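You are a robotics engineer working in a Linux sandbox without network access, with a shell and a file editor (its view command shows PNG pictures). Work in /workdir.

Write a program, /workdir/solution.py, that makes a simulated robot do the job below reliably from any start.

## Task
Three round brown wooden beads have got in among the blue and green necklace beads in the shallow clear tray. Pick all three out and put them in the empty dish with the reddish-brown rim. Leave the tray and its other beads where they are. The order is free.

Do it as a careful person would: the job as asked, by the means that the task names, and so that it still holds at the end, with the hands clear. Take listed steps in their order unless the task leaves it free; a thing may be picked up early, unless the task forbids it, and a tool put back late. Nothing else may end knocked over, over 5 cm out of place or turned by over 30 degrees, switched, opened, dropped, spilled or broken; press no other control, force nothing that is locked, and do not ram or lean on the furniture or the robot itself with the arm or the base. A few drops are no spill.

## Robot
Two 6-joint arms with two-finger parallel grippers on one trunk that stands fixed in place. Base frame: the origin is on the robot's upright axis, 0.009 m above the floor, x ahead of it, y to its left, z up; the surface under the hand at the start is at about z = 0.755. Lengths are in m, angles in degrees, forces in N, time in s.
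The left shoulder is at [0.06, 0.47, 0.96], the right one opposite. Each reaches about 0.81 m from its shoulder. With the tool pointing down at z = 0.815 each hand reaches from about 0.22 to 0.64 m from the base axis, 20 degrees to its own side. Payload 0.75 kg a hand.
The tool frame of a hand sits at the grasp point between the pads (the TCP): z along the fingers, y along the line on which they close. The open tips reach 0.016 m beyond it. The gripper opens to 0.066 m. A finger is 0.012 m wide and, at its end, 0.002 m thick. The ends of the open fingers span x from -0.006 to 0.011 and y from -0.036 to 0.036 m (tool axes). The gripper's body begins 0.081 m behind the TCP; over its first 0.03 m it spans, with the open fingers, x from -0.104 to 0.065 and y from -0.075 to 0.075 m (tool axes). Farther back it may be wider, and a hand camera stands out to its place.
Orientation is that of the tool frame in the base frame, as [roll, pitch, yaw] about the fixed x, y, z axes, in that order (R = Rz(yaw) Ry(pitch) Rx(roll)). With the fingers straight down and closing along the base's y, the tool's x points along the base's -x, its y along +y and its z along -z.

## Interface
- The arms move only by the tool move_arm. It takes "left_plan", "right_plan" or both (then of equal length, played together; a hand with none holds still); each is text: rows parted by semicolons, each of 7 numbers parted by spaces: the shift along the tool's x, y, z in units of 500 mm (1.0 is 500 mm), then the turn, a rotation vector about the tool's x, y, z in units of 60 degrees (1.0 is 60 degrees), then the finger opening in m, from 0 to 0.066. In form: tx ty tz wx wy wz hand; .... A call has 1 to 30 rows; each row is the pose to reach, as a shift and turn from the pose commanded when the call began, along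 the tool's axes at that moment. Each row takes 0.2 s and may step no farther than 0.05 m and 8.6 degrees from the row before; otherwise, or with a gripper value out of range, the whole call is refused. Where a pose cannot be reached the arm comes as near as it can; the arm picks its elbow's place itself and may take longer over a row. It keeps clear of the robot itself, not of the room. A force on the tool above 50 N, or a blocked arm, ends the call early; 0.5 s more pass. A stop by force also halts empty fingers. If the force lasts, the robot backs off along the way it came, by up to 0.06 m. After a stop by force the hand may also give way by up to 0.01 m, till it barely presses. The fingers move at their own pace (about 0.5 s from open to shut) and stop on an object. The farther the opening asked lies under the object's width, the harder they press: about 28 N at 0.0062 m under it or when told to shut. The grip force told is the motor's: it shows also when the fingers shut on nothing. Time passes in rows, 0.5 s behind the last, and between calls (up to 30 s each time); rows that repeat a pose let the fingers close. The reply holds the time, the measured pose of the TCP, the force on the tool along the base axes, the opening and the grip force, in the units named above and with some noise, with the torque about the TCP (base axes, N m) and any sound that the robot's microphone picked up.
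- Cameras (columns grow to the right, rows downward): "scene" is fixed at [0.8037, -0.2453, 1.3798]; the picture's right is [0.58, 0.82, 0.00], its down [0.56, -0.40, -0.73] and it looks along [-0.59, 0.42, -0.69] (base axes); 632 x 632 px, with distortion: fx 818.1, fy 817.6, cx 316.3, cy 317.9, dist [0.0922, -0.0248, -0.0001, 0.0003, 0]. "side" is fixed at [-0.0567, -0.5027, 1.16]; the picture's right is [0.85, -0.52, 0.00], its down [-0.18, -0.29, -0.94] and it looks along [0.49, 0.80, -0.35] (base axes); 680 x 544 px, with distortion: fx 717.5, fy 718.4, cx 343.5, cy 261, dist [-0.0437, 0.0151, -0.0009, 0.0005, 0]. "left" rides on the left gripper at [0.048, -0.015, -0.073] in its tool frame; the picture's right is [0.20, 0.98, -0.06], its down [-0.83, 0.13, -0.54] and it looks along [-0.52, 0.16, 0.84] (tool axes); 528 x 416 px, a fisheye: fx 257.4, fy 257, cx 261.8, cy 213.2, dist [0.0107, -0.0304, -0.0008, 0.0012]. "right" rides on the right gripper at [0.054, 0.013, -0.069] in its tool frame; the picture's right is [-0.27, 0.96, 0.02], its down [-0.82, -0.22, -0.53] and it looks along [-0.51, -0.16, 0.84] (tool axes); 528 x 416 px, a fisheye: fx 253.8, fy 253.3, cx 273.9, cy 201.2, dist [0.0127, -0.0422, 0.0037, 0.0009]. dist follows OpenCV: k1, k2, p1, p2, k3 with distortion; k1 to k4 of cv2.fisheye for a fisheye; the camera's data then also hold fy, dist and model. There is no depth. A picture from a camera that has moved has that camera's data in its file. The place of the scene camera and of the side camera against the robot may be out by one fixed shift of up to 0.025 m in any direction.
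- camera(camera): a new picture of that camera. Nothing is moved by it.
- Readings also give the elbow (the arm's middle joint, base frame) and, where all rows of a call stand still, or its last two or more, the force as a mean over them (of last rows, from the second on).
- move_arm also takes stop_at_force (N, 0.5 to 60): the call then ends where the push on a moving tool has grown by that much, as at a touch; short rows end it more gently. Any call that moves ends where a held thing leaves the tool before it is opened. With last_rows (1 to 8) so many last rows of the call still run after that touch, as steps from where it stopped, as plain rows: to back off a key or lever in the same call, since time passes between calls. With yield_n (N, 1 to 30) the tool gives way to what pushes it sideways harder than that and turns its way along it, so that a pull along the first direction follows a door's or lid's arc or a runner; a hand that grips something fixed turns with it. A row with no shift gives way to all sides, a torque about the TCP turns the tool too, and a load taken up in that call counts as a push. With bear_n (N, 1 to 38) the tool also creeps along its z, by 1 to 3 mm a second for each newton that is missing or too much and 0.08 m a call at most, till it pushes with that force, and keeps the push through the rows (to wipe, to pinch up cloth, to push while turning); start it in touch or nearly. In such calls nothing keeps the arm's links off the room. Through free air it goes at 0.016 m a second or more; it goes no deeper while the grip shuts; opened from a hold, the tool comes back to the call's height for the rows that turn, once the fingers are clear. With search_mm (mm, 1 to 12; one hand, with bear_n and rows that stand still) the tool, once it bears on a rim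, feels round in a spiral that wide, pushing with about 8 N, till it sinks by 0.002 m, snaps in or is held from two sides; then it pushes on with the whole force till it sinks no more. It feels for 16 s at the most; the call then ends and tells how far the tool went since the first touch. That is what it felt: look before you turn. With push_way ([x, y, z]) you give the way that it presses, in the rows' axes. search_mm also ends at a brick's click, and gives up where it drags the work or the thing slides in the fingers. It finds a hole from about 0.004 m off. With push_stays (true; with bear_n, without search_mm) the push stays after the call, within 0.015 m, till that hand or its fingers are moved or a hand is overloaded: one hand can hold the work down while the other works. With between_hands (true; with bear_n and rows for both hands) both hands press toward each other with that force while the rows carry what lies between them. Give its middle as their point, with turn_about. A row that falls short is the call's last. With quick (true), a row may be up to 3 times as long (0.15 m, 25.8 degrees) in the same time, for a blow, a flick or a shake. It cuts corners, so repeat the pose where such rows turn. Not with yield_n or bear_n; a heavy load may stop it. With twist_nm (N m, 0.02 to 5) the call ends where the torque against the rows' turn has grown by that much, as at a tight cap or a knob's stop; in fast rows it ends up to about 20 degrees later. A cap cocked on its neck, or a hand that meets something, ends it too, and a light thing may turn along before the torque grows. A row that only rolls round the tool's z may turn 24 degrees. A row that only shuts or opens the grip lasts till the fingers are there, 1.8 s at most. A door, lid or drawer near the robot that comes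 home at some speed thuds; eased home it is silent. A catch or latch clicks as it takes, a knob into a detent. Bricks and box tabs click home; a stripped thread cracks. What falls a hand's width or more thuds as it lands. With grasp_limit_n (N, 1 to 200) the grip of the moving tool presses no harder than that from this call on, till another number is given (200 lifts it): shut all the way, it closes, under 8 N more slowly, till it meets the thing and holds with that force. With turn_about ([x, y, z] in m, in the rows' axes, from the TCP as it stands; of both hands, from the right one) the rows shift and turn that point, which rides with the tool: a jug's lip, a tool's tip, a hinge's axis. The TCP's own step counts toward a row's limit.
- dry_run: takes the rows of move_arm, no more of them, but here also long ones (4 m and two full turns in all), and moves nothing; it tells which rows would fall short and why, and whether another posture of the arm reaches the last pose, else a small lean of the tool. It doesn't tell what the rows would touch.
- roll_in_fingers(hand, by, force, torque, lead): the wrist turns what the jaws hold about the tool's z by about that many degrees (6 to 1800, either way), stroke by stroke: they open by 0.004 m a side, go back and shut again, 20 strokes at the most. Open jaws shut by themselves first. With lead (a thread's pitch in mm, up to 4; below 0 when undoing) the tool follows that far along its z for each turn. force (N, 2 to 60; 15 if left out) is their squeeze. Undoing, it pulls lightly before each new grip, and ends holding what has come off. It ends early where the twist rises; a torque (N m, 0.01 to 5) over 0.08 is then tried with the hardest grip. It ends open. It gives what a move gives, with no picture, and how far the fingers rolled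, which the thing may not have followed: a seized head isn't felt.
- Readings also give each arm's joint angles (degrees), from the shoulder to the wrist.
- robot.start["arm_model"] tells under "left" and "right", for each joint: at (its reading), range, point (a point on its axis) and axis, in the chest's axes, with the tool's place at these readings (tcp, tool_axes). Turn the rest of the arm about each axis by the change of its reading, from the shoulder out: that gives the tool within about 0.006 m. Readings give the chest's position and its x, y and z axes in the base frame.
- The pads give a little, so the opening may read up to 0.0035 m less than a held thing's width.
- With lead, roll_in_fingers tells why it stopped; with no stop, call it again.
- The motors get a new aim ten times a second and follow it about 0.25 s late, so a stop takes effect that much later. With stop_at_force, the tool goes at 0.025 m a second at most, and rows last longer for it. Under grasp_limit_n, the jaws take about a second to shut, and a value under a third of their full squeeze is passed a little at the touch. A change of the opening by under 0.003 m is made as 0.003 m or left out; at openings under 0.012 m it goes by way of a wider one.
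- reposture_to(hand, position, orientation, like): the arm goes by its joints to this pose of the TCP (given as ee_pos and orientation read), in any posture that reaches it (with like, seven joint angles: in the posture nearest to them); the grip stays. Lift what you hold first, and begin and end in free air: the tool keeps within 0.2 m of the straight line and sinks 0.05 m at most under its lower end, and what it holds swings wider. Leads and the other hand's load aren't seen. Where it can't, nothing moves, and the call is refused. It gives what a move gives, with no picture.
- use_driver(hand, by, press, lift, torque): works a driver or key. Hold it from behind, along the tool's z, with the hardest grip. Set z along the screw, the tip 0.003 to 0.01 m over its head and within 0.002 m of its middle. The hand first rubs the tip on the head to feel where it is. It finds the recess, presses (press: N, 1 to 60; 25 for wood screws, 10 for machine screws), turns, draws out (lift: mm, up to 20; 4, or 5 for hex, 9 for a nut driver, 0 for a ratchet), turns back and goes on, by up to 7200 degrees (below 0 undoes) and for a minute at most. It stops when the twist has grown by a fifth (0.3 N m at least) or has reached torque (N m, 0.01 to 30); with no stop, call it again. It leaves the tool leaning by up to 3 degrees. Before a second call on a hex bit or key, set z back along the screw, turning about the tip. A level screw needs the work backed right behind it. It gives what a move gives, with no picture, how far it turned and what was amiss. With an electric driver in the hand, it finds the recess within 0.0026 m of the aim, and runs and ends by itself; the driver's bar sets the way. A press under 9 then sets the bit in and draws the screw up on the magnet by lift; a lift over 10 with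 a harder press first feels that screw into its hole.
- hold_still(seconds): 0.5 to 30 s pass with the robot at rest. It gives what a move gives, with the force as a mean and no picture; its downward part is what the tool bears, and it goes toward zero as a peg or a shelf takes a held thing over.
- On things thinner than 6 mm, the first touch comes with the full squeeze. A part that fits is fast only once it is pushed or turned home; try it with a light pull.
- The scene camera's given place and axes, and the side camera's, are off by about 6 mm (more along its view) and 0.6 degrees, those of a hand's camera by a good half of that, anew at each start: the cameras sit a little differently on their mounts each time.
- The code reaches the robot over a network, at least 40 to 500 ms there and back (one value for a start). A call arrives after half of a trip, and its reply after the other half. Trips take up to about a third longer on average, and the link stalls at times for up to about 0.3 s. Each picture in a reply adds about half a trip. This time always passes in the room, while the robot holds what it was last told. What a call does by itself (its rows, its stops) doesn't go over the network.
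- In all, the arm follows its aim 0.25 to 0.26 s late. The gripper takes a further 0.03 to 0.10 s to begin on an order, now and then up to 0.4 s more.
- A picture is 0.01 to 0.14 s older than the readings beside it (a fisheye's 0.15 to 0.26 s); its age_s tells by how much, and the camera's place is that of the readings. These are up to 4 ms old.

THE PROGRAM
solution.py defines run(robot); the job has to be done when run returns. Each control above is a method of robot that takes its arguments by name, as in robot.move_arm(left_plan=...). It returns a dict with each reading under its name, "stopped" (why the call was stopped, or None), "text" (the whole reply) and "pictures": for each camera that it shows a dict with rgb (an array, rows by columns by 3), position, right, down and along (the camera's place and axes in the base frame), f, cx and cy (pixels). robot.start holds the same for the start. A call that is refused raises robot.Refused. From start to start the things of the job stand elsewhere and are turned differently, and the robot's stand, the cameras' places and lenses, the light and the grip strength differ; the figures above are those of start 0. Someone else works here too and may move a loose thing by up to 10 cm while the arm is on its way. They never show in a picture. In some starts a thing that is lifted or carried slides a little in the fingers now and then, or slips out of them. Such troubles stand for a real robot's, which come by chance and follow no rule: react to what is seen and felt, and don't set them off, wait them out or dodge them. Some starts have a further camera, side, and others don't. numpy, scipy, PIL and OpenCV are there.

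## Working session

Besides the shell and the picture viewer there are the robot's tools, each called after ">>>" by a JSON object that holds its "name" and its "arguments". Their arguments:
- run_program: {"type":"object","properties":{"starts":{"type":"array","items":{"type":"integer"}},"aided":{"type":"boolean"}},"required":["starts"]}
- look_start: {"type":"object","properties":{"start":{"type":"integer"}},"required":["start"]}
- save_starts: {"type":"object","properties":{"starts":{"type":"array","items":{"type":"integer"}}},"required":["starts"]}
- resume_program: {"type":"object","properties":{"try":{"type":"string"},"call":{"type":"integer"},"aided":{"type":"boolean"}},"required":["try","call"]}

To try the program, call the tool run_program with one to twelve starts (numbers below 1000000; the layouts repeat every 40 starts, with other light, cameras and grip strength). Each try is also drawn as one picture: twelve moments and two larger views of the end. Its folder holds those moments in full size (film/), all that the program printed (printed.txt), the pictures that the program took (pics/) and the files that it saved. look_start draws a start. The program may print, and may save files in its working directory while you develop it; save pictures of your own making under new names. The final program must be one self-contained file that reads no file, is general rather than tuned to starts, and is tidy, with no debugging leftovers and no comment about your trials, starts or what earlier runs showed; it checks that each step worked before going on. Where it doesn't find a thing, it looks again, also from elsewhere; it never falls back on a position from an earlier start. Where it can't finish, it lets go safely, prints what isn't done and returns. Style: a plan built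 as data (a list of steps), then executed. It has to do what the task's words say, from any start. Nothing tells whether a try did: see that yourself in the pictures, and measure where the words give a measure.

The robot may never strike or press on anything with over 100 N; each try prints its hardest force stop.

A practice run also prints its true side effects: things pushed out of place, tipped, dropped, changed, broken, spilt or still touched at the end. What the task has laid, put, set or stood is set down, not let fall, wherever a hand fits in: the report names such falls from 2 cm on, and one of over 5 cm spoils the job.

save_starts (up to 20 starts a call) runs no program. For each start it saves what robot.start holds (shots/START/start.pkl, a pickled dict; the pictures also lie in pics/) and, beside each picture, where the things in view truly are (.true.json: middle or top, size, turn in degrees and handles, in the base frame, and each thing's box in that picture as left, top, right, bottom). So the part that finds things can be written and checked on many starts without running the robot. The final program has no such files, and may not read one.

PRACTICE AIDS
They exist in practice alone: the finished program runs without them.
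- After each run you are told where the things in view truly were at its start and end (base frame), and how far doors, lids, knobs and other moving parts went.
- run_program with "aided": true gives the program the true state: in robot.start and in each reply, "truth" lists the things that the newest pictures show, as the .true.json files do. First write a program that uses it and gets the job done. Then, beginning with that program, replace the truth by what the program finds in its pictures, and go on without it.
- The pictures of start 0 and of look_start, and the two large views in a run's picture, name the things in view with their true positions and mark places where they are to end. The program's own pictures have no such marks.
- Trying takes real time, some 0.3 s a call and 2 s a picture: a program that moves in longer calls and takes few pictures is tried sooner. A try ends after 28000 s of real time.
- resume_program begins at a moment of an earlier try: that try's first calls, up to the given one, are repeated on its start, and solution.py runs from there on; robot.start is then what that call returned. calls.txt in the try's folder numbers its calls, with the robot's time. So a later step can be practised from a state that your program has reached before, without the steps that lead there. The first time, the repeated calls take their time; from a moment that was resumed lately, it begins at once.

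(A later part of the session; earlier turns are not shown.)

View /workdir/runs/012_start104/film.png

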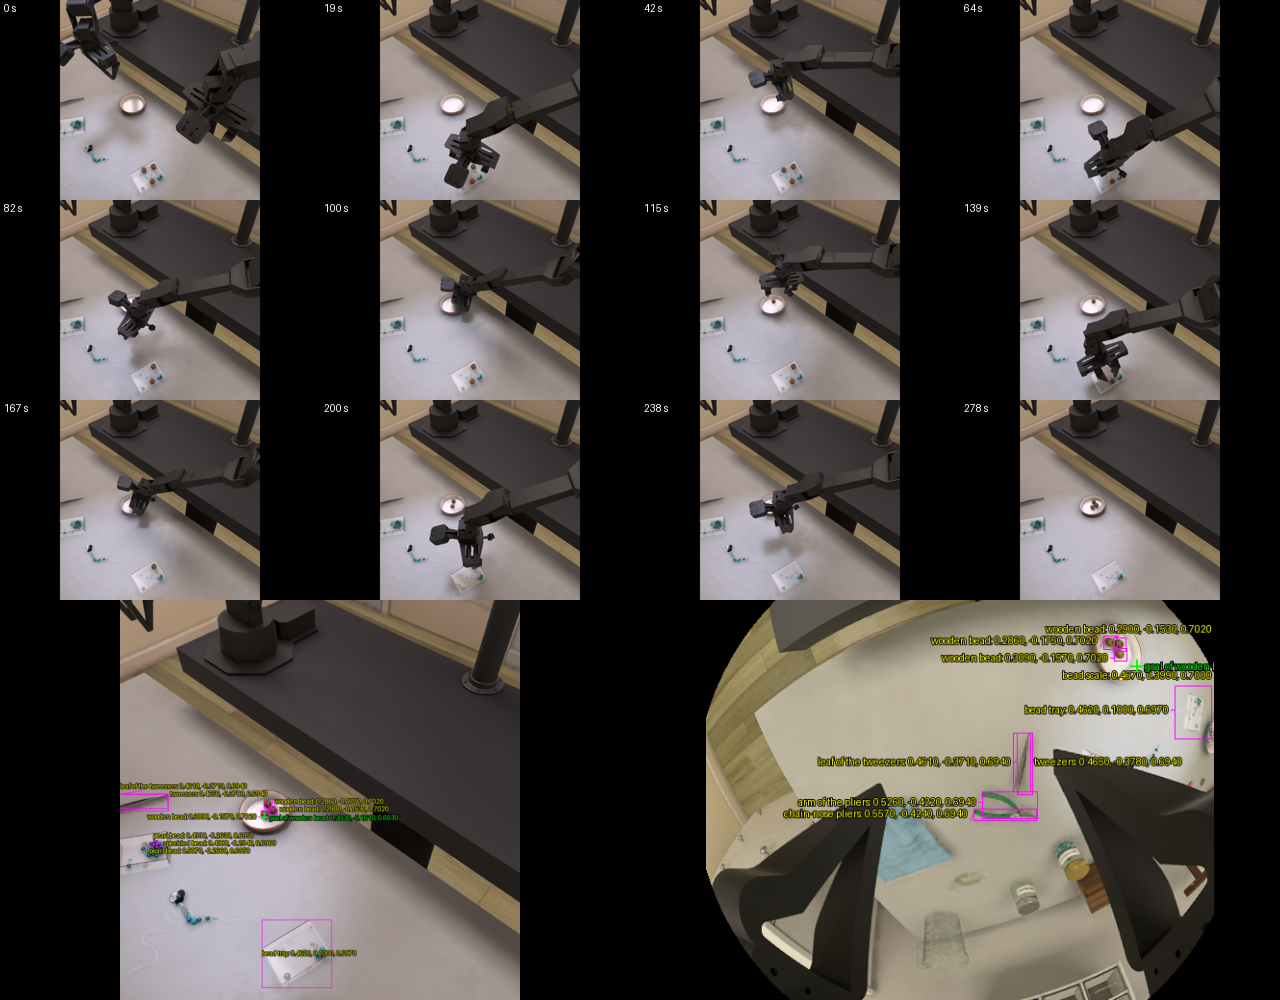

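>>> {"name": "run_program", "arguments": {"starts": [40,43,45,57,66,71,77,58,72,94,61,99]}}

```text
start 40: the program ran to its end; ended at 280 s after 160 calls; force stops 0; side effects: none; picture: runs/013_start40/film.png
truly, at the start (base frame, m): wooden bead middle [0.518, 0.074, 0.765], turned -47.0 degrees; sorting dish top [0.308, 0.003, 0.759], turned -135.0 degrees; wooden bead middle [0.531, 0.112, 0.765], turned -89.0 degrees; wooden bead middle [0.562, 0.098, 0.765], turned -57.0 degrees; bead tray middle [0.527, 0.096, 0.762], turned -30.0 degrees; sorting dish middle [0.308, 0.003, 0.767], turned -135.0 degrees; beading line middle [0.51, -0.018, 0.757]; small crystal bead middle [0.516, -0.031, 0.757], turned 43.0 degrees; small crystal bead middle [0.52, -0.034, 0.757], turned 68.0 degrees; pearl bead middle [0.527, -0.038, 0.758], turned 25.0 degrees; crystal bead middle [0.532, -0.044, 0.758], turned 59.0 degrees; pearl bead middle [0.539, -0.047, 0.758], turned 75.0 degrees; oval bead middle [0.547, -0.09, 0.76], turned 1.0 degrees; flower pendant middle [0.543, -0.111, 0.759], turned -85.0 degrees; faceted bead middle [0.549, -0.079, 0.76], turned -13.0 degrees; speckled bead middle [0.548, -0.051, 0.759], turned 49.0 degrees
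truly, at the end (base frame, m): wooden bead middle [0.29, 0.0, 0.768], turned 13.0 degrees; sorting dish top [0.309, 0.0, 0.759], turned -135.0 degrees; wooden bead middle [0.314, -0.017, 0.768], turned -174.0 degrees; wooden bead middle [0.32, 0.009, 0.767], turned 9.0 degrees; bead tray middle [0.527, 0.096, 0.762], turned -30.0 degrees; lid middle [0.457, 0.663, 0.941], turned -61.0 degrees; power key of the scale middle [0.396, 0.431, 0.773], slid to -0.0 (shut 0.0, open 0.001); tare key of the scale middle [0.409, 0.364, 0.773], slid to -0.0 (shut 0.0, open 0.001); bottle of distilled water middle [0.457, 0.663, 0.85], turned -61.0 degrees; bead scale middle [0.446, 0.406, 0.765], turned -79.0 degrees; chain-nose pliers middle [0.521, -0.494, 0.759], turned -29.0 degrees; arm of the pliers middle [0.519, -0.463, 0.759], turned to 0.0 degrees (shut 0.0, open 30.0); faceted bead middle [0.462, -0.269, 0.761], turned -21.0 degrees; oval bead middle [0.472, -0.263, 0.763], turned -58.0 degrees; pearl bead middle [0.504, -0.299, 0.76], turned -95.0 degrees; pearl bead middle [0.464, -0.257, 0.76], turned -122.0 degrees
truly, parts that move: tare key of the scale slides from 0 (shut) to 1 (open) mm: -0 at the start, -0 to -0 on the way, -0 at the end; power key of the scale slides from 0 (shut) to 1 (open) mm: -0 at the start, -0 to -0 on the way, -0 at the end; arm of the pliers turns from 0 (shut) to 30 (open) degrees: 0 at the start, 0 to 0 on the way, 0 at the end
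Done: all three wooden beads lie in the dish.
SUMMARY calls 161 time 279.5 cpu 15 []

start 43: the program ran to its end; ended at 300 s after 166 calls; force stops 0; side effects: none; picture: runs/013_start43/film.png
truly, at the start (base frame, m): wooden bead middle [0.512, 0.159, 0.721], turned 28.0 degrees; sorting dish top [0.279, -0.062, 0.716], turned -66.0 degrees; wooden bead middle [0.474, 0.172, 0.721], turned -63.0 degrees; wooden bead middle [0.482, 0.195, 0.721], turned 142.0 degrees; bead tray middle [0.49, 0.168, 0.719], turned 59.0 degrees; large pearl bead middle [0.413, 0.298, 0.721], turned 24.0 degrees; large pearl bead middle [0.409, 0.317, 0.721], turned -13.0 degrees; large pearl bead middle [0.417, 0.309, 0.721], turned 98.0 degrees; large pearl bead middle [0.412, 0.328, 0.721], turned 24.0 degrees; large pearl bead middle [0.42, 0.32, 0.721], turned -114.0 degrees; large pearl bead middle [0.428, 0.312, 0.721], turned -151.0 degrees; pearl dish middle [0.42, 0.313, 0.724], turned -87.0 degrees; large pearl bead middle [0.435, 0.303, 0.721], turned 172.0 degrees; large pearl bead middle [0.423, 0.331, 0.721], turned -50.0 degrees; large pearl bead middle [0.431, 0.323, 0.721], turned -13.0 degrees; large pearl bead middle [0.439, 0.314, 0.721], turned -50.0 degrees
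truly, at the end (base frame, m): wooden bead middle [0.253, -0.068, 0.724], turned 12.0 degrees; sorting dish top [0.279, -0.062, 0.716], turned -65.0 degrees; wooden bead middle [0.291, -0.088, 0.724], turned -39.0 degrees; wooden bead middle [0.288, -0.061, 0.724], turned 108.0 degrees; bead tray middle [0.491, 0.168, 0.719], turned 59.0 degrees; lid middle [0.435, 0.688, 0.898], turned -72.0 degrees; power key of the scale middle [0.335, 0.45, 0.73], slid to -0.0 (shut 0.0, open 0.001); tare key of the scale middle [0.362, 0.388, 0.73], slid to -0.0 (shut 0.0, open 0.001); bead scale middle [0.389, 0.436, 0.722], turned -67.0 degrees; bottle of distilled water middle [0.435, 0.688, 0.807], turned -72.0 degrees; large pearl bead middle [0.412, 0.328, 0.721], turned 24.0 degrees; large pearl bead middle [0.423, 0.331, 0.721], turned -50.0 degrees; large pearl bead middle [0.409, 0.317, 0.721], turned -13.0 degrees; large pearl bead middle [0.434, 0.334, 0.721], turned 61.0 degrees; large pearl bead middle [0.42, 0.32, 0.721], turned -114.0 degrees; large pearl bead middle [0.431, 0.323, 0.721], turned -13.0 degrees
truly, parts that move: arm of the pliers turns from 0 (shut) to 30 (open) degrees: 0 at the start, 0 to 0 on the way, 0 at the end; power key of the scale slides from 0 (shut) to 1 (open) mm: -0 at the start, -0 to -0 on the way, -0 at the end; tare key of the scale slides from 0 (shut) to 1 (open) mm: -0 at the start, -0 to -0 on the way, -0 at the end
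Done: all three wooden beads lie in the dish.
SUMMARY calls 167 time 299.9 cpu 17 []

start 45: the program ran to its end; ended at 276 s after 143 calls; force stops 0; side effects: none; picture: runs/013_start45/film.png
truly, at the start (base frame, m): wooden bead middle [0.537, 0.078, 0.754], turned -47.0 degrees; sorting dish top [0.289, -0.149, 0.748], turned -99.0 degrees; wooden bead middle [0.518, 0.037, 0.754], turned 127.0 degrees; wooden bead middle [0.501, 0.054, 0.754], turned -148.0 degrees; bead tray middle [0.524, 0.054, 0.752], turned 144.0 degrees; large pearl bead middle [0.455, 0.224, 0.755], turned -17.0 degrees; large pearl bead middle [0.466, 0.23, 0.755], turned 57.0 degrees; large pearl bead middle [0.477, 0.212, 0.755], turned 131.0 degrees; large pearl bead middle [0.465, 0.243, 0.755], turned -54.0 degrees; large pearl bead middle [0.477, 0.224, 0.755], turned 168.0 degrees; pearl dish middle [0.472, 0.231, 0.757], turned -128.0 degrees; large pearl bead middle [0.477, 0.237, 0.755], turned -155.0 degrees; large pearl bead middle [0.488, 0.218, 0.755], turned -91.0 degrees; sorting dish middle [0.289, -0.149, 0.757], turned -99.0 degrees; large pearl bead middle [0.476, 0.25, 0.755], turned -17.0 degrees; large pearl bead middle [0.488, 0.232, 0.755], turned -54.0 degrees
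truly, at the end (base frame, m): wooden bead middle [0.295, -0.138, 0.757], turned -155.0 degrees; sorting dish top [0.292, -0.149, 0.748], turned -99.0 degrees; wooden bead middle [0.308, -0.168, 0.757], turned 164.0 degrees; wooden bead middle [0.272, -0.169, 0.757], turned 152.0 degrees; bead tray middle [0.525, 0.053, 0.752], turned 143.0 degrees; tare key of the scale middle [0.424, 0.483, 0.764], slid to -0.0 (shut 0.0, open 0.002); power key of the scale middle [0.481, 0.534, 0.764], slid to -0.0 (shut 0.0, open 0.002); bead scale middle [0.485, 0.472, 0.756], turned -138.0 degrees; arm of the pliers middle [0.523, -0.529, 0.749], turned to 0.0 degrees (shut 0.0, open 30.0); faceted bead middle [0.476, -0.314, 0.751], turned -12.0 degrees; chain-nose pliers middle [0.538, -0.554, 0.749], turned -1.0 degrees; pearl bead middle [0.488, -0.315, 0.75], turned 35.0 degrees; pearl bead middle [0.476, -0.3, 0.75], turned -113.0 degrees; oval bead middle [0.485, -0.305, 0.752], turned -49.0 degrees; pearl bead middle [0.473, -0.292, 0.75], turned -39.0 degrees; crystal bead middle [0.495, -0.31, 0.75], turned 25.0 degrees
truly, parts that move: leaf of the tweezers turns from 0 (shut) to 5 (open) degrees: -0 at the start, -0 to -0 on the way, -0 at the end; tare key of the scale slides from 0 (shut) to 2 (open) mm: -0 at the start, -0 to -0 on the way, -0 at the end; power key of the scale slides from 0 (shut) to 2 (open) mm: -0 at the start, -0 to -0 on the way, -0 at the end; arm of the pliers turns from 0 (shut) to 30 (open) degrees: 0 at the start, 0 to 0 on the way, 0 at the end
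Done: all three wooden beads lie in the dish.
SUMMARY calls 144 time 275.9 cpu 13 []

start 57: the program ran to its end; ended at 281 s after 153 calls; force stops 0; side effects: none; picture: runs/013_start57/film.png
truly, at the start (base frame, m): wooden bead middle [0.412, -0.082, 0.756], turned 54.0 degrees; sorting dish top [0.315, -0.242, 0.75], turned -45.0 degrees; wooden bead middle [0.372, -0.077, 0.756], turned -49.0 degrees; wooden bead middle [0.378, -0.047, 0.756], turned -110.0 degrees; bead tray middle [0.388, -0.078, 0.753], turned 70.0 degrees; faceted bead middle [0.391, -0.344, 0.752], turned -4.0 degrees; speckled bead middle [0.38, -0.357, 0.752], turned 70.0 degrees; pearl bead middle [0.4, -0.348, 0.751], turned 33.0 degrees; pearl bead middle [0.393, -0.353, 0.751], turned 80.0 degrees; oval bead middle [0.387, -0.375, 0.754], turned -41.0 degrees; crystal bead middle [0.396, -0.361, 0.751], turned 70.0 degrees; pearl bead middle [0.374, -0.365, 0.751], turned -31.0 degrees; pearl bead middle [0.382, -0.366, 0.751], turned 107.0 degrees; pearl bead middle [0.407, -0.355, 0.751], turned 6.0 degrees; bead box middle [0.404, -0.376, 0.759], turned -78.0 degrees; pearl bead middle [0.39, -0.366, 0.751], turned -179.0 degrees
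truly, at the end (base frame, m): wooden bead middle [0.335, -0.222, 0.758], turned 118.0 degrees; sorting dish top [0.32, -0.237, 0.75], turned -45.0 degrees; wooden bead middle [0.314, -0.229, 0.758], turned -15.0 degrees; wooden bead middle [0.305, -0.256, 0.758], turned -51.0 degrees; bead tray middle [0.388, -0.078, 0.753], turned 70.0 degrees; lid middle [0.513, 0.597, 0.92], turned -66.0 degrees; power key of the scale middle [0.378, 0.343, 0.764], slid to -0.0 (shut 0.0, open 0.001); faceted bead middle [0.38, -0.384, 0.752], turned -4.0 degrees; oval bead middle [0.387, -0.375, 0.754], turned -41.0 degrees; pearl bead middle [0.378, -0.372, 0.751], turned -105.0 degrees; pearl bead middle [0.374, -0.365, 0.751], turned -31.0 degrees; crystal bead middle [0.396, -0.379, 0.751], turned 33.0 degrees; bead box middle [0.404, -0.376, 0.759], turned -78.0 degrees; small crystal bead middle [0.415, -0.403, 0.749], turned -78.0 degrees; pearl bead middle [0.382, -0.366, 0.751], turned 107.0 degrees; pearl bead middle [0.39, -0.366, 0.751], turned -179.0 degrees
truly, parts that move: power key of the scale slides from 0 (shut) to 1 (open) mm: -0 at the start, -0 to -0 on the way, -0 at the end
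Done: all three wooden beads lie in the dish.
SUMMARY calls 154 time 280.7 cpu 16 []

start 66: the program ran to its end; ended at 315 s after 152 calls; force stops 0; side effects: none; picture: runs/013_start66/film.png
truly, at the start (base frame, m): wooden bead middle [0.445, 0.125, 0.711], turned 134.0 degrees; sorting dish top [0.293, -0.1, 0.706], turned -23.0 degrees; wooden bead middle [0.428, 0.089, 0.711], turned 102.0 degrees; wooden bead middle [0.412, 0.104, 0.711], turned -109.0 degrees; bead tray middle [0.433, 0.104, 0.709], turned 143.0 degrees; sorting dish middle [0.293, -0.1, 0.714], turned -23.0 degrees; tare key of the scale middle [0.44, 0.337, 0.72], slid to -0.0 (shut 0.0, open 0.001); large pearl bead middle [0.506, 0.225, 0.711], turned -1.0 degrees; large pearl bead middle [0.499, 0.217, 0.711], turned -38.0 degrees; large pearl bead middle [0.51, 0.215, 0.711], turned -139.0 degrees; large pearl bead middle [0.518, 0.223, 0.711], turned -75.0 degrees; large pearl bead middle [0.502, 0.206, 0.711], turned 73.0 degrees; large pearl bead middle [0.494, 0.198, 0.711], turned -1.0 degrees; pearl dish middle [0.507, 0.208, 0.714], turned -112.0 degrees; large pearl bead middle [0.521, 0.212, 0.711], turned -38.0 degrees; large pearl bead middle [0.514, 0.204, 0.711], turned -176.0 degrees
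truly, at the end (base frame, m): wooden bead middle [0.302, -0.12, 0.714], turned 31.0 degrees; sorting dish top [0.294, -0.098, 0.706], turned -24.0 degrees; wooden bead middle [0.298, -0.089, 0.713], turned 156.0 degrees; wooden bead middle [0.273, -0.109, 0.714], turned -159.0 degrees; bead tray middle [0.433, 0.104, 0.709], turned 143.0 degrees; power key of the scale middle [0.4, 0.392, 0.72], slid to -0.0 (shut 0.0, open 0.001); leaf of the tweezers middle [0.409, -0.416, 0.707], turned to -0.0 degrees (shut 0.0, open 5.0); tweezers middle [0.418, -0.417, 0.707], turned 29.0 degrees; bead scale middle [0.456, 0.391, 0.713], turned -54.0 degrees; tare key of the scale middle [0.44, 0.337, 0.72], slid to -0.0 (shut 0.0, open 0.001); chain-nose pliers middle [0.512, -0.499, 0.706], turned -15.0 degrees; arm of the pliers middle [0.504, -0.47, 0.706], turned to 0.0 degrees (shut 0.0, open 30.0); lid middle [0.603, 0.671, 0.885], turned -36.0 degrees; bead box middle [0.484, -0.293, 0.715], turned -94.0 degrees; polishing cloth middle [0.474, -0.661, 0.703], its own corners [[0.39, -0.585, 0.707], [0.395, -0.749, 0.702], [0.563, -0.742, 0.704], [0.553, -0.572, 0.702]], 97% lying open; bottle of distilled water middle [0.603, 0.671, 0.796], turned -36.0 degrees
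truly, parts that move: tare key of the scale slides from 0 (shut) to 1 (open) mm: -0 at the start, -0 to -0 on the way, -0 at the end; leaf of the tweezers turns from 0 (shut) to 5 (open) degrees: -0 at the start, -0 to -0 on the way, -0 at the end; arm of the pliers turns from 0 (shut) to 30 (open) degrees: 0 at the start, 0 to 0 on the way, 0 at the end; power key of the scale slides from 0 (shut) to 1 (open) mm: -0 at the start, -0 to -0 on the way, -0 at the end
Done: all three wooden beads lie in the dish.
SUMMARY calls 153 time 314.8 cpu 15 []

start 71: the program ran to its end; ended at 280 s after 155 calls; force stops 0; side effects: none; picture: runs/013_start71/film.png
truly, at the start (base frame, m): wooden bead middle [0.549, 0.117, 0.748], turned -153.0 degrees; sorting dish top [0.323, -0.117, 0.743], turned -113.0 degrees; wooden bead middle [0.589, 0.109, 0.748], turned 79.0 degrees; wooden bead middle [0.578, 0.089, 0.748], turned -78.0 degrees; bead tray middle [0.573, 0.11, 0.746], turned -113.0 degrees; sorting dish middle [0.323, -0.117, 0.751], turned -113.0 degrees; faceted bead middle [0.429, -0.216, 0.745], turned -6.0 degrees; pearl bead middle [0.423, -0.223, 0.744], turned -144.0 degrees; speckled bead middle [0.417, -0.229, 0.745], turned 68.0 degrees; pearl bead middle [0.438, -0.221, 0.744], turned 31.0 degrees; pearl bead middle [0.431, -0.225, 0.744], turned 78.0 degrees; pearl bead middle [0.425, -0.231, 0.744], turned 142.0 degrees; pearl bead middle [0.411, -0.237, 0.744], turned -33.0 degrees; pearl bead middle [0.419, -0.238, 0.744], turned 105.0 degrees; crystal bead middle [0.433, -0.233, 0.744], turned 68.0 degrees; pearl bead middle [0.445, -0.228, 0.744], turned 4.0 degrees
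truly, at the end (base frame, m): wooden bead middle [0.348, -0.132, 0.751], turned 175.0 degrees; sorting dish top [0.326, -0.125, 0.743], turned -113.0 degrees; wooden bead middle [0.32, -0.114, 0.751], turned 76.0 degrees; wooden bead middle [0.316, -0.148, 0.751], turned -62.0 degrees; bead tray middle [0.572, 0.11, 0.746], turned -113.0 degrees; arm of the pliers middle [0.407, -0.429, 0.743], turned to 0.0 degrees (shut 0.0, open 30.0); chain-nose pliers middle [0.437, -0.44, 0.743], turned 37.0 degrees; large pearl bead middle [0.442, 0.324, 0.748], turned -8.0 degrees; large pearl bead middle [0.451, 0.331, 0.748], turned 66.0 degrees; pearl dish middle [0.456, 0.332, 0.751], turned -119.0 degrees; large pearl bead middle [0.463, 0.327, 0.748], turned 177.0 degrees; large pearl bead middle [0.464, 0.316, 0.748], turned 140.0 degrees; polishing cloth middle [0.492, -0.605, 0.74], its own corners [[0.405, -0.528, 0.744], [0.411, -0.696, 0.739], [0.583, -0.687, 0.741], [0.572, -0.513, 0.739]], 97% lying open; faceted bead middle [0.416, -0.257, 0.745], turned -6.0 degrees; pearl bead middle [0.427, -0.257, 0.744], turned 41.0 degrees; oval bead middle [0.424, -0.248, 0.747], turned -43.0 degrees
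truly, parts that move: arm of the pliers turns from 0 (shut) to 30 (open) degrees: 0 at the start, 0 to 0 on the way, 0 at the end
Done: all three wooden beads lie in the dish.
SUMMARY calls 156 time 280.2 cpu 14 []

start 77: the program ran to its end; ended at 281 s after 158 calls; force stops 0; side effects: none; picture: runs/013_start77/film.png
truly, at the start (base frame, m): wooden bead middle [0.645, 0.133, 0.788], turned 75.0 degrees; sorting dish top [0.474, 0.071, 0.782], turned -128.0 degrees; wooden bead middle [0.605, 0.113, 0.788], turned 88.0 degrees; wooden bead middle [0.59, 0.146, 0.788], turned 95.0 degrees; bead tray middle [0.62, 0.122, 0.786], turned 104.0 degrees; sorting dish middle [0.474, 0.071, 0.791], turned -128.0 degrees; crystal bead middle [0.55, -0.231, 0.783], turned -15.0 degrees; small crystal bead middle [0.547, -0.239, 0.782], turned 59.0 degrees; faceted bead middle [0.56, -0.223, 0.784], turned 22.0 degrees; small crystal bead middle [0.548, -0.247, 0.782], turned 170.0 degrees; pearl bead middle [0.558, -0.233, 0.783], turned -116.0 degrees; speckled bead middle [0.555, -0.242, 0.784], turned 96.0 degrees; pearl bead middle [0.554, -0.252, 0.783], turned -5.0 degrees; pearl bead middle [0.567, -0.232, 0.783], turned 106.0 degrees; pearl bead middle [0.57, -0.224, 0.783], turned 59.0 degrees; pearl bead middle [0.564, -0.24, 0.783], turned 170.0 degrees
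truly, at the end (base frame, m): wooden bead middle [0.456, 0.091, 0.791], turned 18.0 degrees; sorting dish top [0.478, 0.067, 0.782], turned -128.0 degrees; wooden bead middle [0.497, 0.053, 0.791], turned 48.0 degrees; wooden bead middle [0.468, 0.06, 0.791], turned 31.0 degrees; bead tray middle [0.62, 0.122, 0.786], turned 105.0 degrees; tweezers middle [0.554, -0.385, 0.783], turned -6.0 degrees; leaf of the tweezers middle [0.547, -0.378, 0.783], turned to -0.0 degrees (shut 0.0, open 5.0)
truly, parts that move: leaf of the tweezers turns from 0 (shut) to 5 (open) degrees: -0 at the start, -0 to -0 on the way, -0 at the end
Done: all three wooden beads lie in the dish.
SUMMARY calls 159 time 280.8 cpu 16 []

start 58: the program ran to its end; ended at 293 s after 171 calls; force stops 0; side effects: none; picture: runs/013_start58/film.png
truly, at the start (base frame, m): wooden bead middle [0.446, 0.046, 0.735], turned 63.0 degrees; sorting dish top [0.279, -0.179, 0.729], turned -13.0 degrees; wooden bead middle [0.428, 0.09, 0.735], turned -141.0 degrees; wooden bead middle [0.473, 0.074, 0.735], turned -159.0 degrees; bead tray middle [0.452, 0.069, 0.732], turned -23.0 degrees; large pearl bead middle [0.494, 0.222, 0.735], turned 19.0 degrees; large pearl bead middle [0.491, 0.241, 0.735], turned -18.0 degrees; tare key of the scale middle [0.399, 0.347, 0.743], slid to -0.0 (shut 0.0, open 0.001); large pearl bead middle [0.499, 0.232, 0.735], turned 93.0 degrees; large pearl bead middle [0.495, 0.251, 0.735], turned 19.0 degrees; large pearl bead middle [0.503, 0.243, 0.735], turned -119.0 degrees; pearl dish middle [0.502, 0.235, 0.737], turned -92.0 degrees; large pearl bead middle [0.51, 0.234, 0.735], turned -156.0 degrees; small crystal bead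 middle [0.442, 0.09, 0.729], turned -23.0 degrees; large pearl bead middle [0.507, 0.253, 0.735], turned -55.0 degrees; large pearl bead middle [0.516, 0.224, 0.735], turned 167.0 degrees
truly, at the end (base frame, m): wooden bead middle [0.267, -0.166, 0.738], turned 117.0 degrees; sorting dish top [0.288, -0.167, 0.729], turned -13.0 degrees; wooden bead middle [0.294, -0.195, 0.738], turned -175.0 degrees; wooden bead middle [0.287, -0.18, 0.738], turned -116.0 degrees; bead tray middle [0.452, 0.069, 0.732], turned -23.0 degrees; chain-nose pliers middle [0.391, -0.464, 0.729], turned -47.0 degrees; tweezers middle [0.349, -0.383, 0.73], turned -26.0 degrees; power key of the scale middle [0.4, 0.415, 0.743], slid to -0.0 (shut 0.0, open 0.001); arm of the pliers middle [0.398, -0.439, 0.729], turned to 0.0 degrees (shut 0.0, open 30.0); leaf of the tweezers middle [0.345, -0.376, 0.73], turned to -0.0 degrees (shut 0.0, open 5.0); tare key of the scale middle [0.399, 0.347, 0.743], slid to -0.0 (shut 0.0, open 0.001); bead scale middle [0.443, 0.381, 0.736], turned -90.0 degrees; faceted bead middle [0.389, -0.272, 0.731], turned 21.0 degrees; polishing cloth middle [0.4, -0.663, 0.727], its own corners [[0.321, -0.584, 0.731], [0.317, -0.745, 0.726], [0.483, -0.746, 0.728], [0.482, -0.579, 0.726]], 96% lying open; pearl bead middle [0.382, -0.262, 0.73], turned -80.0 degrees; oval bead middle [0.392, -0.261, 0.733], turned -16.0 degrees
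truly, parts that move: tare key of the scale slides from 0 (shut) to 1 (open) mm: -0 at the start, -0 to -0 on the way, -0 at the end; arm of the pliers turns from 0 (shut) to 30 (open) degrees: 0 at the start, 0 to 0 on the way, 0 at the end; leaf of the tweezers turns from 0 (shut) to 5 (open) degrees: -0 at the start, -0 to -0 on the way, -0 at the end; power key of the scale slides from 0 (shut) to 1 (open) mm: -0 at the start, -0 to -0 on the way, -0 at the end
Done: all three wooden beads lie in the dish.
SUMMARY calls 172 time 292.7 cpu 16 []

start 72: the program ran to its end; ended at 298 s after 159 calls; force stops 0; side effects: none; picture: runs/013_start72/film.png
truly, at the start (base frame, m): wooden bead middle [0.539, 0.199, 0.736], turned 179.0 degrees; sorting dish top [0.375, -0.142, 0.73], turned 166.0 degrees; wooden bead middle [0.559, 0.16, 0.736], turned -178.0 degrees; wooden bead middle [0.521, 0.143, 0.736], turned -73.0 degrees; bead tray middle [0.549, 0.175, 0.734], turned -164.0 degrees; sorting dish middle [0.375, -0.142, 0.738], turned 166.0 degrees; large pearl bead middle [0.433, 0.26, 0.736], turned -8.0 degrees; large pearl bead middle [0.443, 0.268, 0.736], turned 66.0 degrees; large pearl bead middle [0.456, 0.251, 0.736], turned 140.0 degrees; large pearl bead middle [0.441, 0.28, 0.736], turned -45.0 degrees; large pearl bead middle [0.455, 0.264, 0.736], turned 177.0 degrees; pearl dish middle [0.449, 0.269, 0.738], turned -119.0 degrees; large pearl bead middle [0.452, 0.276, 0.736], turned -146.0 degrees; small crystal bead middle [0.509, -0.019, 0.729], turned 44.0 degrees; large pearl bead middle [0.467, 0.259, 0.736], turned -82.0 degrees; small crystal bead middle [0.513, -0.022, 0.729], turned 74.0 degrees
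truly, at the end (base frame, m): wooden bead middle [0.393, -0.146, 0.739], turned -177.0 degrees; sorting dish top [0.378, -0.141, 0.73], turned 165.0 degrees; wooden bead middle [0.369, -0.167, 0.739], turned 173.0 degrees; wooden bead middle [0.368, -0.122, 0.739], turned -149.0 degrees; bead tray middle [0.549, 0.175, 0.734], turned -164.0 degrees; tweezers middle [0.511, -0.377, 0.731], turned -17.0 degrees; leaf of the tweezers middle [0.507, -0.371, 0.731], turned to -0.0 degrees (shut 0.0, open 5.0); large pearl bead middle [0.45, 0.288, 0.736], turned -8.0 degrees; large pearl bead middle [0.441, 0.28, 0.736], turned -45.0 degrees; large pearl bead middle [0.462, 0.284, 0.736], turned -82.0 degrees; large pearl bead middle [0.452, 0.276, 0.736], turned -146.0 degrees; large pearl bead middle [0.443, 0.268, 0.736], turned 66.0 degrees; large pearl bead middle [0.433, 0.26, 0.736], turned -8.0 degrees; pearl dish middle [0.449, 0.269, 0.738], turned -119.0 degrees; large pearl bead middle [0.474, 0.28, 0.736], turned 29.0 degrees; large pearl bead middle [0.464, 0.272, 0.736], turned -45.0 degrees
truly, parts that move: leaf of the tweezers turns from 0 (shut) to 5 (open) degrees: -0 at the start, -0 to -0 on the way, -0 at the end; power key of the scale slides from 0 (shut) to 2 (open) mm: -0 at the start, -0 to -0 on the way, -0 at the end; tare key of the scale slides from 0 (shut) to 2 (open) mm: -0 at the start, -0 to -0 on the way, -0 at the end
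Done: all three wooden beads lie in the dish.
SUMMARY calls 160 time 298.0 cpu 15 []

start 94: the program ran to its end; ended at 319 s after 164 calls; force stops 0; side effects: none; picture: runs/013_start94/film.png
truly, at the start (base frame, m): wooden bead middle [0.501, 0.095, 0.768], turned -164.0 degrees; sorting dish top [0.326, -0.183, 0.762], turned 88.0 degrees; wooden bead middle [0.487, 0.052, 0.768], turned 133.0 degrees; wooden bead middle [0.467, 0.067, 0.768], turned 133.0 degrees; bead tray middle [0.491, 0.07, 0.766], turned 150.0 degrees; crystal bead middle [0.467, 0.136, 0.762], turned -145.0 degrees; speckled bead middle [0.466, 0.112, 0.765], turned 80.0 degrees; crystal bead middle [0.465, 0.095, 0.763], turned 146.0 degrees; pearl bead middle [0.475, 0.118, 0.764], turned 139.0 degrees; sorting dish middle [0.326, -0.183, 0.771], turned 88.0 degrees; small crystal bead middle [0.464, 0.087, 0.762], turned -180.0 degrees; speckled bead middle [0.479, 0.109, 0.765], turned 50.0 degrees; small crystal bead middle [0.485, 0.093, 0.762], turned 139.0 degrees; small crystal bead middle [0.481, 0.08, 0.762], turned 154.0 degrees; small crystal bead middle [0.489, 0.082, 0.762], turned 139.0 degrees; small crystal bead middle [0.495, 0.073, 0.762], turned 135.0 degrees
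truly, at the end (base frame, m): wooden bead middle [0.307, -0.199, 0.771], turned 81.0 degrees; sorting dish top [0.329, -0.182, 0.762], turned 88.0 degrees; wooden bead middle [0.325, -0.174, 0.771], turned 150.0 degrees; wooden bead middle [0.342, -0.19, 0.771], turned 49.0 degrees; bead tray middle [0.491, 0.07, 0.766], turned 150.0 degrees; tare key of the scale middle [0.426, 0.46, 0.778], slid to -0.0 (shut 0.0, open 0.002); tweezers middle [0.434, -0.441, 0.763], turned -51.0 degrees; leaf of the tweezers middle [0.434, -0.433, 0.763], turned to -0.0 degrees (shut 0.0, open 5.0); power key of the scale middle [0.441, 0.535, 0.778], slid to -0.0 (shut 0.0, open 0.002); small crystal bead middle [0.442, -0.359, 0.762], turned -110.0 degrees; arm of the pliers middle [0.474, -0.55, 0.762], turned to 0.0 degrees (shut 0.0, open 30.0); bead scale middle [0.483, 0.487, 0.77], turned -102.0 degrees; pearl bead middle [0.457, -0.364, 0.764], turned -110.0 degrees; faceted bead middle [0.419, -0.321, 0.764], turned -36.0 degrees; pearl bead middle [0.429, -0.327, 0.764], turned 11.0 degrees; oval bead middle [0.431, -0.317, 0.766], turned -73.0 degrees
truly, parts that move: arm of the pliers turns from 0 (shut) to 30 (open) degrees: 0 at the start, 0 to 0 on the way, 0 at the end; tare key of the scale slides from 0 (shut) to 2 (open) mm: -0 at the start, -0 to -0 on the way, -0 at the end; power key of the scale slides from 0 (shut) to 2 (open) mm: -0 at the start, -0 to -0 on the way, -0 at the end; leaf of the tweezers turns from 0 (shut) to 5 (open) degrees: -0 at the start, -0 to -0 on the way, -0 at the end
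Done: all three wooden beads lie in the dish.
SUMMARY calls 165 time 318.7 cpu 14 []

start 61: the program ran to its end; ended at 311 s after 153 calls; force stops 0; side effects: none; picture: runs/013_start61/film.png
truly, at the start (base frame, m): wooden bead middle [0.553, 0.113, 0.671], turned -57.0 degrees; sorting dish top [0.247, 0.052, 0.666], turned -154.0 degrees; wooden bead middle [0.515, 0.099, 0.671], turned -64.0 degrees; wooden bead middle [0.514, 0.122, 0.671], turned -42.0 degrees; bead tray middle [0.53, 0.106, 0.669], turned 98.0 degrees; large pearl bead middle [0.383, 0.274, 0.671], turned -53.0 degrees; large pearl bead middle [0.387, 0.285, 0.671], turned 132.0 degrees; large pearl bead middle [0.378, 0.263, 0.671], turned 169.0 degrees; large pearl bead middle [0.371, 0.272, 0.671], turned -154.0 degrees; large pearl bead middle [0.375, 0.284, 0.671], turned -16.0 degrees; large pearl bead middle [0.379, 0.295, 0.671], turned 58.0 degrees; large pearl bead middle [0.364, 0.281, 0.671], turned -117.0 degrees; large pearl bead middle [0.36, 0.27, 0.671], turned 95.0 degrees; large pearl bead middle [0.367, 0.292, 0.671], turned -53.0 degrees; large pearl bead middle [0.355, 0.26, 0.671], turned 21.0 degrees; pearl dish middle [0.364, 0.274, 0.673], turned -90.0 degrees
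truly, at the end (base frame, m): wooden bead middle [0.243, 0.066, 0.674], turned -120.0 degrees; sorting dish top [0.253, 0.05, 0.666], turned -154.0 degrees; wooden bead middle [0.261, 0.053, 0.674], turned -82.0 degrees; wooden bead middle [0.239, 0.03, 0.674], turned -51.0 degrees; bead tray middle [0.528, 0.105, 0.669], turned 98.0 degrees; power key of the scale middle [0.32, 0.499, 0.68], slid to -0.0 (shut 0.0, open 0.001); tare key of the scale middle [0.327, 0.43, 0.68], slid to -0.0 (shut 0.0, open 0.001); bead scale middle [0.368, 0.469, 0.673], turned -84.0 degrees; lid middle [0.409, 0.758, 0.828], turned -58.0 degrees; large pearl bead middle [0.356, 0.29, 0.671], turned 21.0 degrees; large pearl bead middle [0.367, 0.292, 0.671], turned -53.0 degrees; large pearl bead middle [0.379, 0.295, 0.671], turned 58.0 degrees; large pearl bead middle [0.352, 0.279, 0.671], turned -16.0 degrees; large pearl bead middle [0.364, 0.281, 0.671], turned -117.0 degrees; large pearl bead middle [0.375, 0.284, 0.671], turned -16.0 degrees; start key of the ultrasonic cleaner middle [0.565, 0.606, 0.756], slid to -0.0 (shut 0.0, open 0.001)
truly, parts that move: power key of the scale slides from 0 (shut) to 1 (open) mm: -0 at the start, -0 to -0 on the way, -0 at the end; tare key of the scale slides from 0 (shut) to 1 (open) mm: -0 at the start, -0 to -0 on the way, -0 at the end; start key of the ultrasonic cleaner slides from 0 (shut) to 1 (open) mm: -0 at the start, -0 to -0 on the way, -0 at the end
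Done: all three wooden beads lie in the dish.
SUMMARY calls 154 time 310.9 cpu 14 []

start 99: the program ran to its end; ended at 344 s after 149 calls; force stops 0; side effects: none; picture: runs/013_start99/film.png
truly, at the start (base frame, m): wooden bead middle [0.504, -0.049, 0.749], turned 34.0 degrees; sorting dish top [0.266, -0.188, 0.743], turned 176.0 degrees; wooden bead middle [0.465, -0.028, 0.749], turned 34.0 degrees; wooden bead middle [0.483, -0.011, 0.749], turned 54.0 degrees; bead tray middle [0.482, -0.035, 0.747], turned 50.0 degrees; crystal bead middle [0.402, -0.346, 0.744], turned -62.0 degrees; faceted bead middle [0.415, -0.348, 0.745], turned -25.0 degrees; speckled bead middle [0.398, -0.358, 0.746], turned 49.0 degrees; pearl bead middle [0.406, -0.354, 0.745], turned -163.0 degrees; pearl bead middle [0.413, -0.359, 0.745], turned 59.0 degrees; pearl bead middle [0.406, -0.363, 0.745], turned 123.0 degrees; pearl bead middle [0.422, -0.356, 0.745], turned 12.0 degrees; pearl bead middle [0.397, -0.367, 0.745], turned 86.0 degrees; pearl bead middle [0.405, -0.371, 0.745], turned 160.0 degrees; crystal bead middle [0.413, -0.368, 0.744], turned 49.0 degrees; oval bead middle [0.398, -0.38, 0.747], turned -62.0 degrees
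truly, at the end (base frame, m): wooden bead middle [0.239, -0.187, 0.752], turned 118.0 degrees; sorting dish top [0.267, -0.184, 0.743], turned 176.0 degrees; wooden bead middle [0.27, -0.171, 0.752], turned -14.0 degrees; wooden bead middle [0.276, -0.201, 0.752], turned 56.0 degrees; bead tray middle [0.482, -0.035, 0.747], turned 50.0 degrees; faceted bead middle [0.388, -0.386, 0.745], turned -25.0 degrees; pearl bead middle [0.398, -0.39, 0.745], turned 22.0 degrees; power key of the scale middle [0.407, 0.372, 0.759], slid to -0.0 (shut 0.0, open 0.002); arm of the pliers middle [0.353, -0.584, 0.743], turned to -0.0 degrees (shut 0.0, open 30.0); oval bead middle [0.398, -0.38, 0.747], turned -62.0 degrees; crystal bead middle [0.407, -0.387, 0.744], turned 12.0 degrees; bead box middle [0.416, -0.387, 0.753], turned -99.0 degrees; pearl bead middle [0.432, -0.421, 0.745], turned -99.0 degrees; pearl bead middle [0.397, -0.367, 0.745], turned 86.0 degrees; speckled bead middle [0.411, -0.378, 0.746], turned 12.0 degrees; pearl bead middle [0.405, -0.371, 0.745], turned 160.0 degrees
truly, parts that move: power key of the scale slides from 0 (shut) to 2 (open) mm: -0 at the start, -0 to -0 on the way, -0 at the end; tare key of the scale slides from 0 (shut) to 2 (open) mm: -0 at the start, -0 to -0 on the way, -0 at the end; arm of the pliers turns from 0 (shut) to 30 (open) degrees: -0 at the start, -0 to -0 on the way, -0 at the end
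Done: all three wooden beads lie in the dish.
SUMMARY calls 150 time 344.0 cpu 13 []
```

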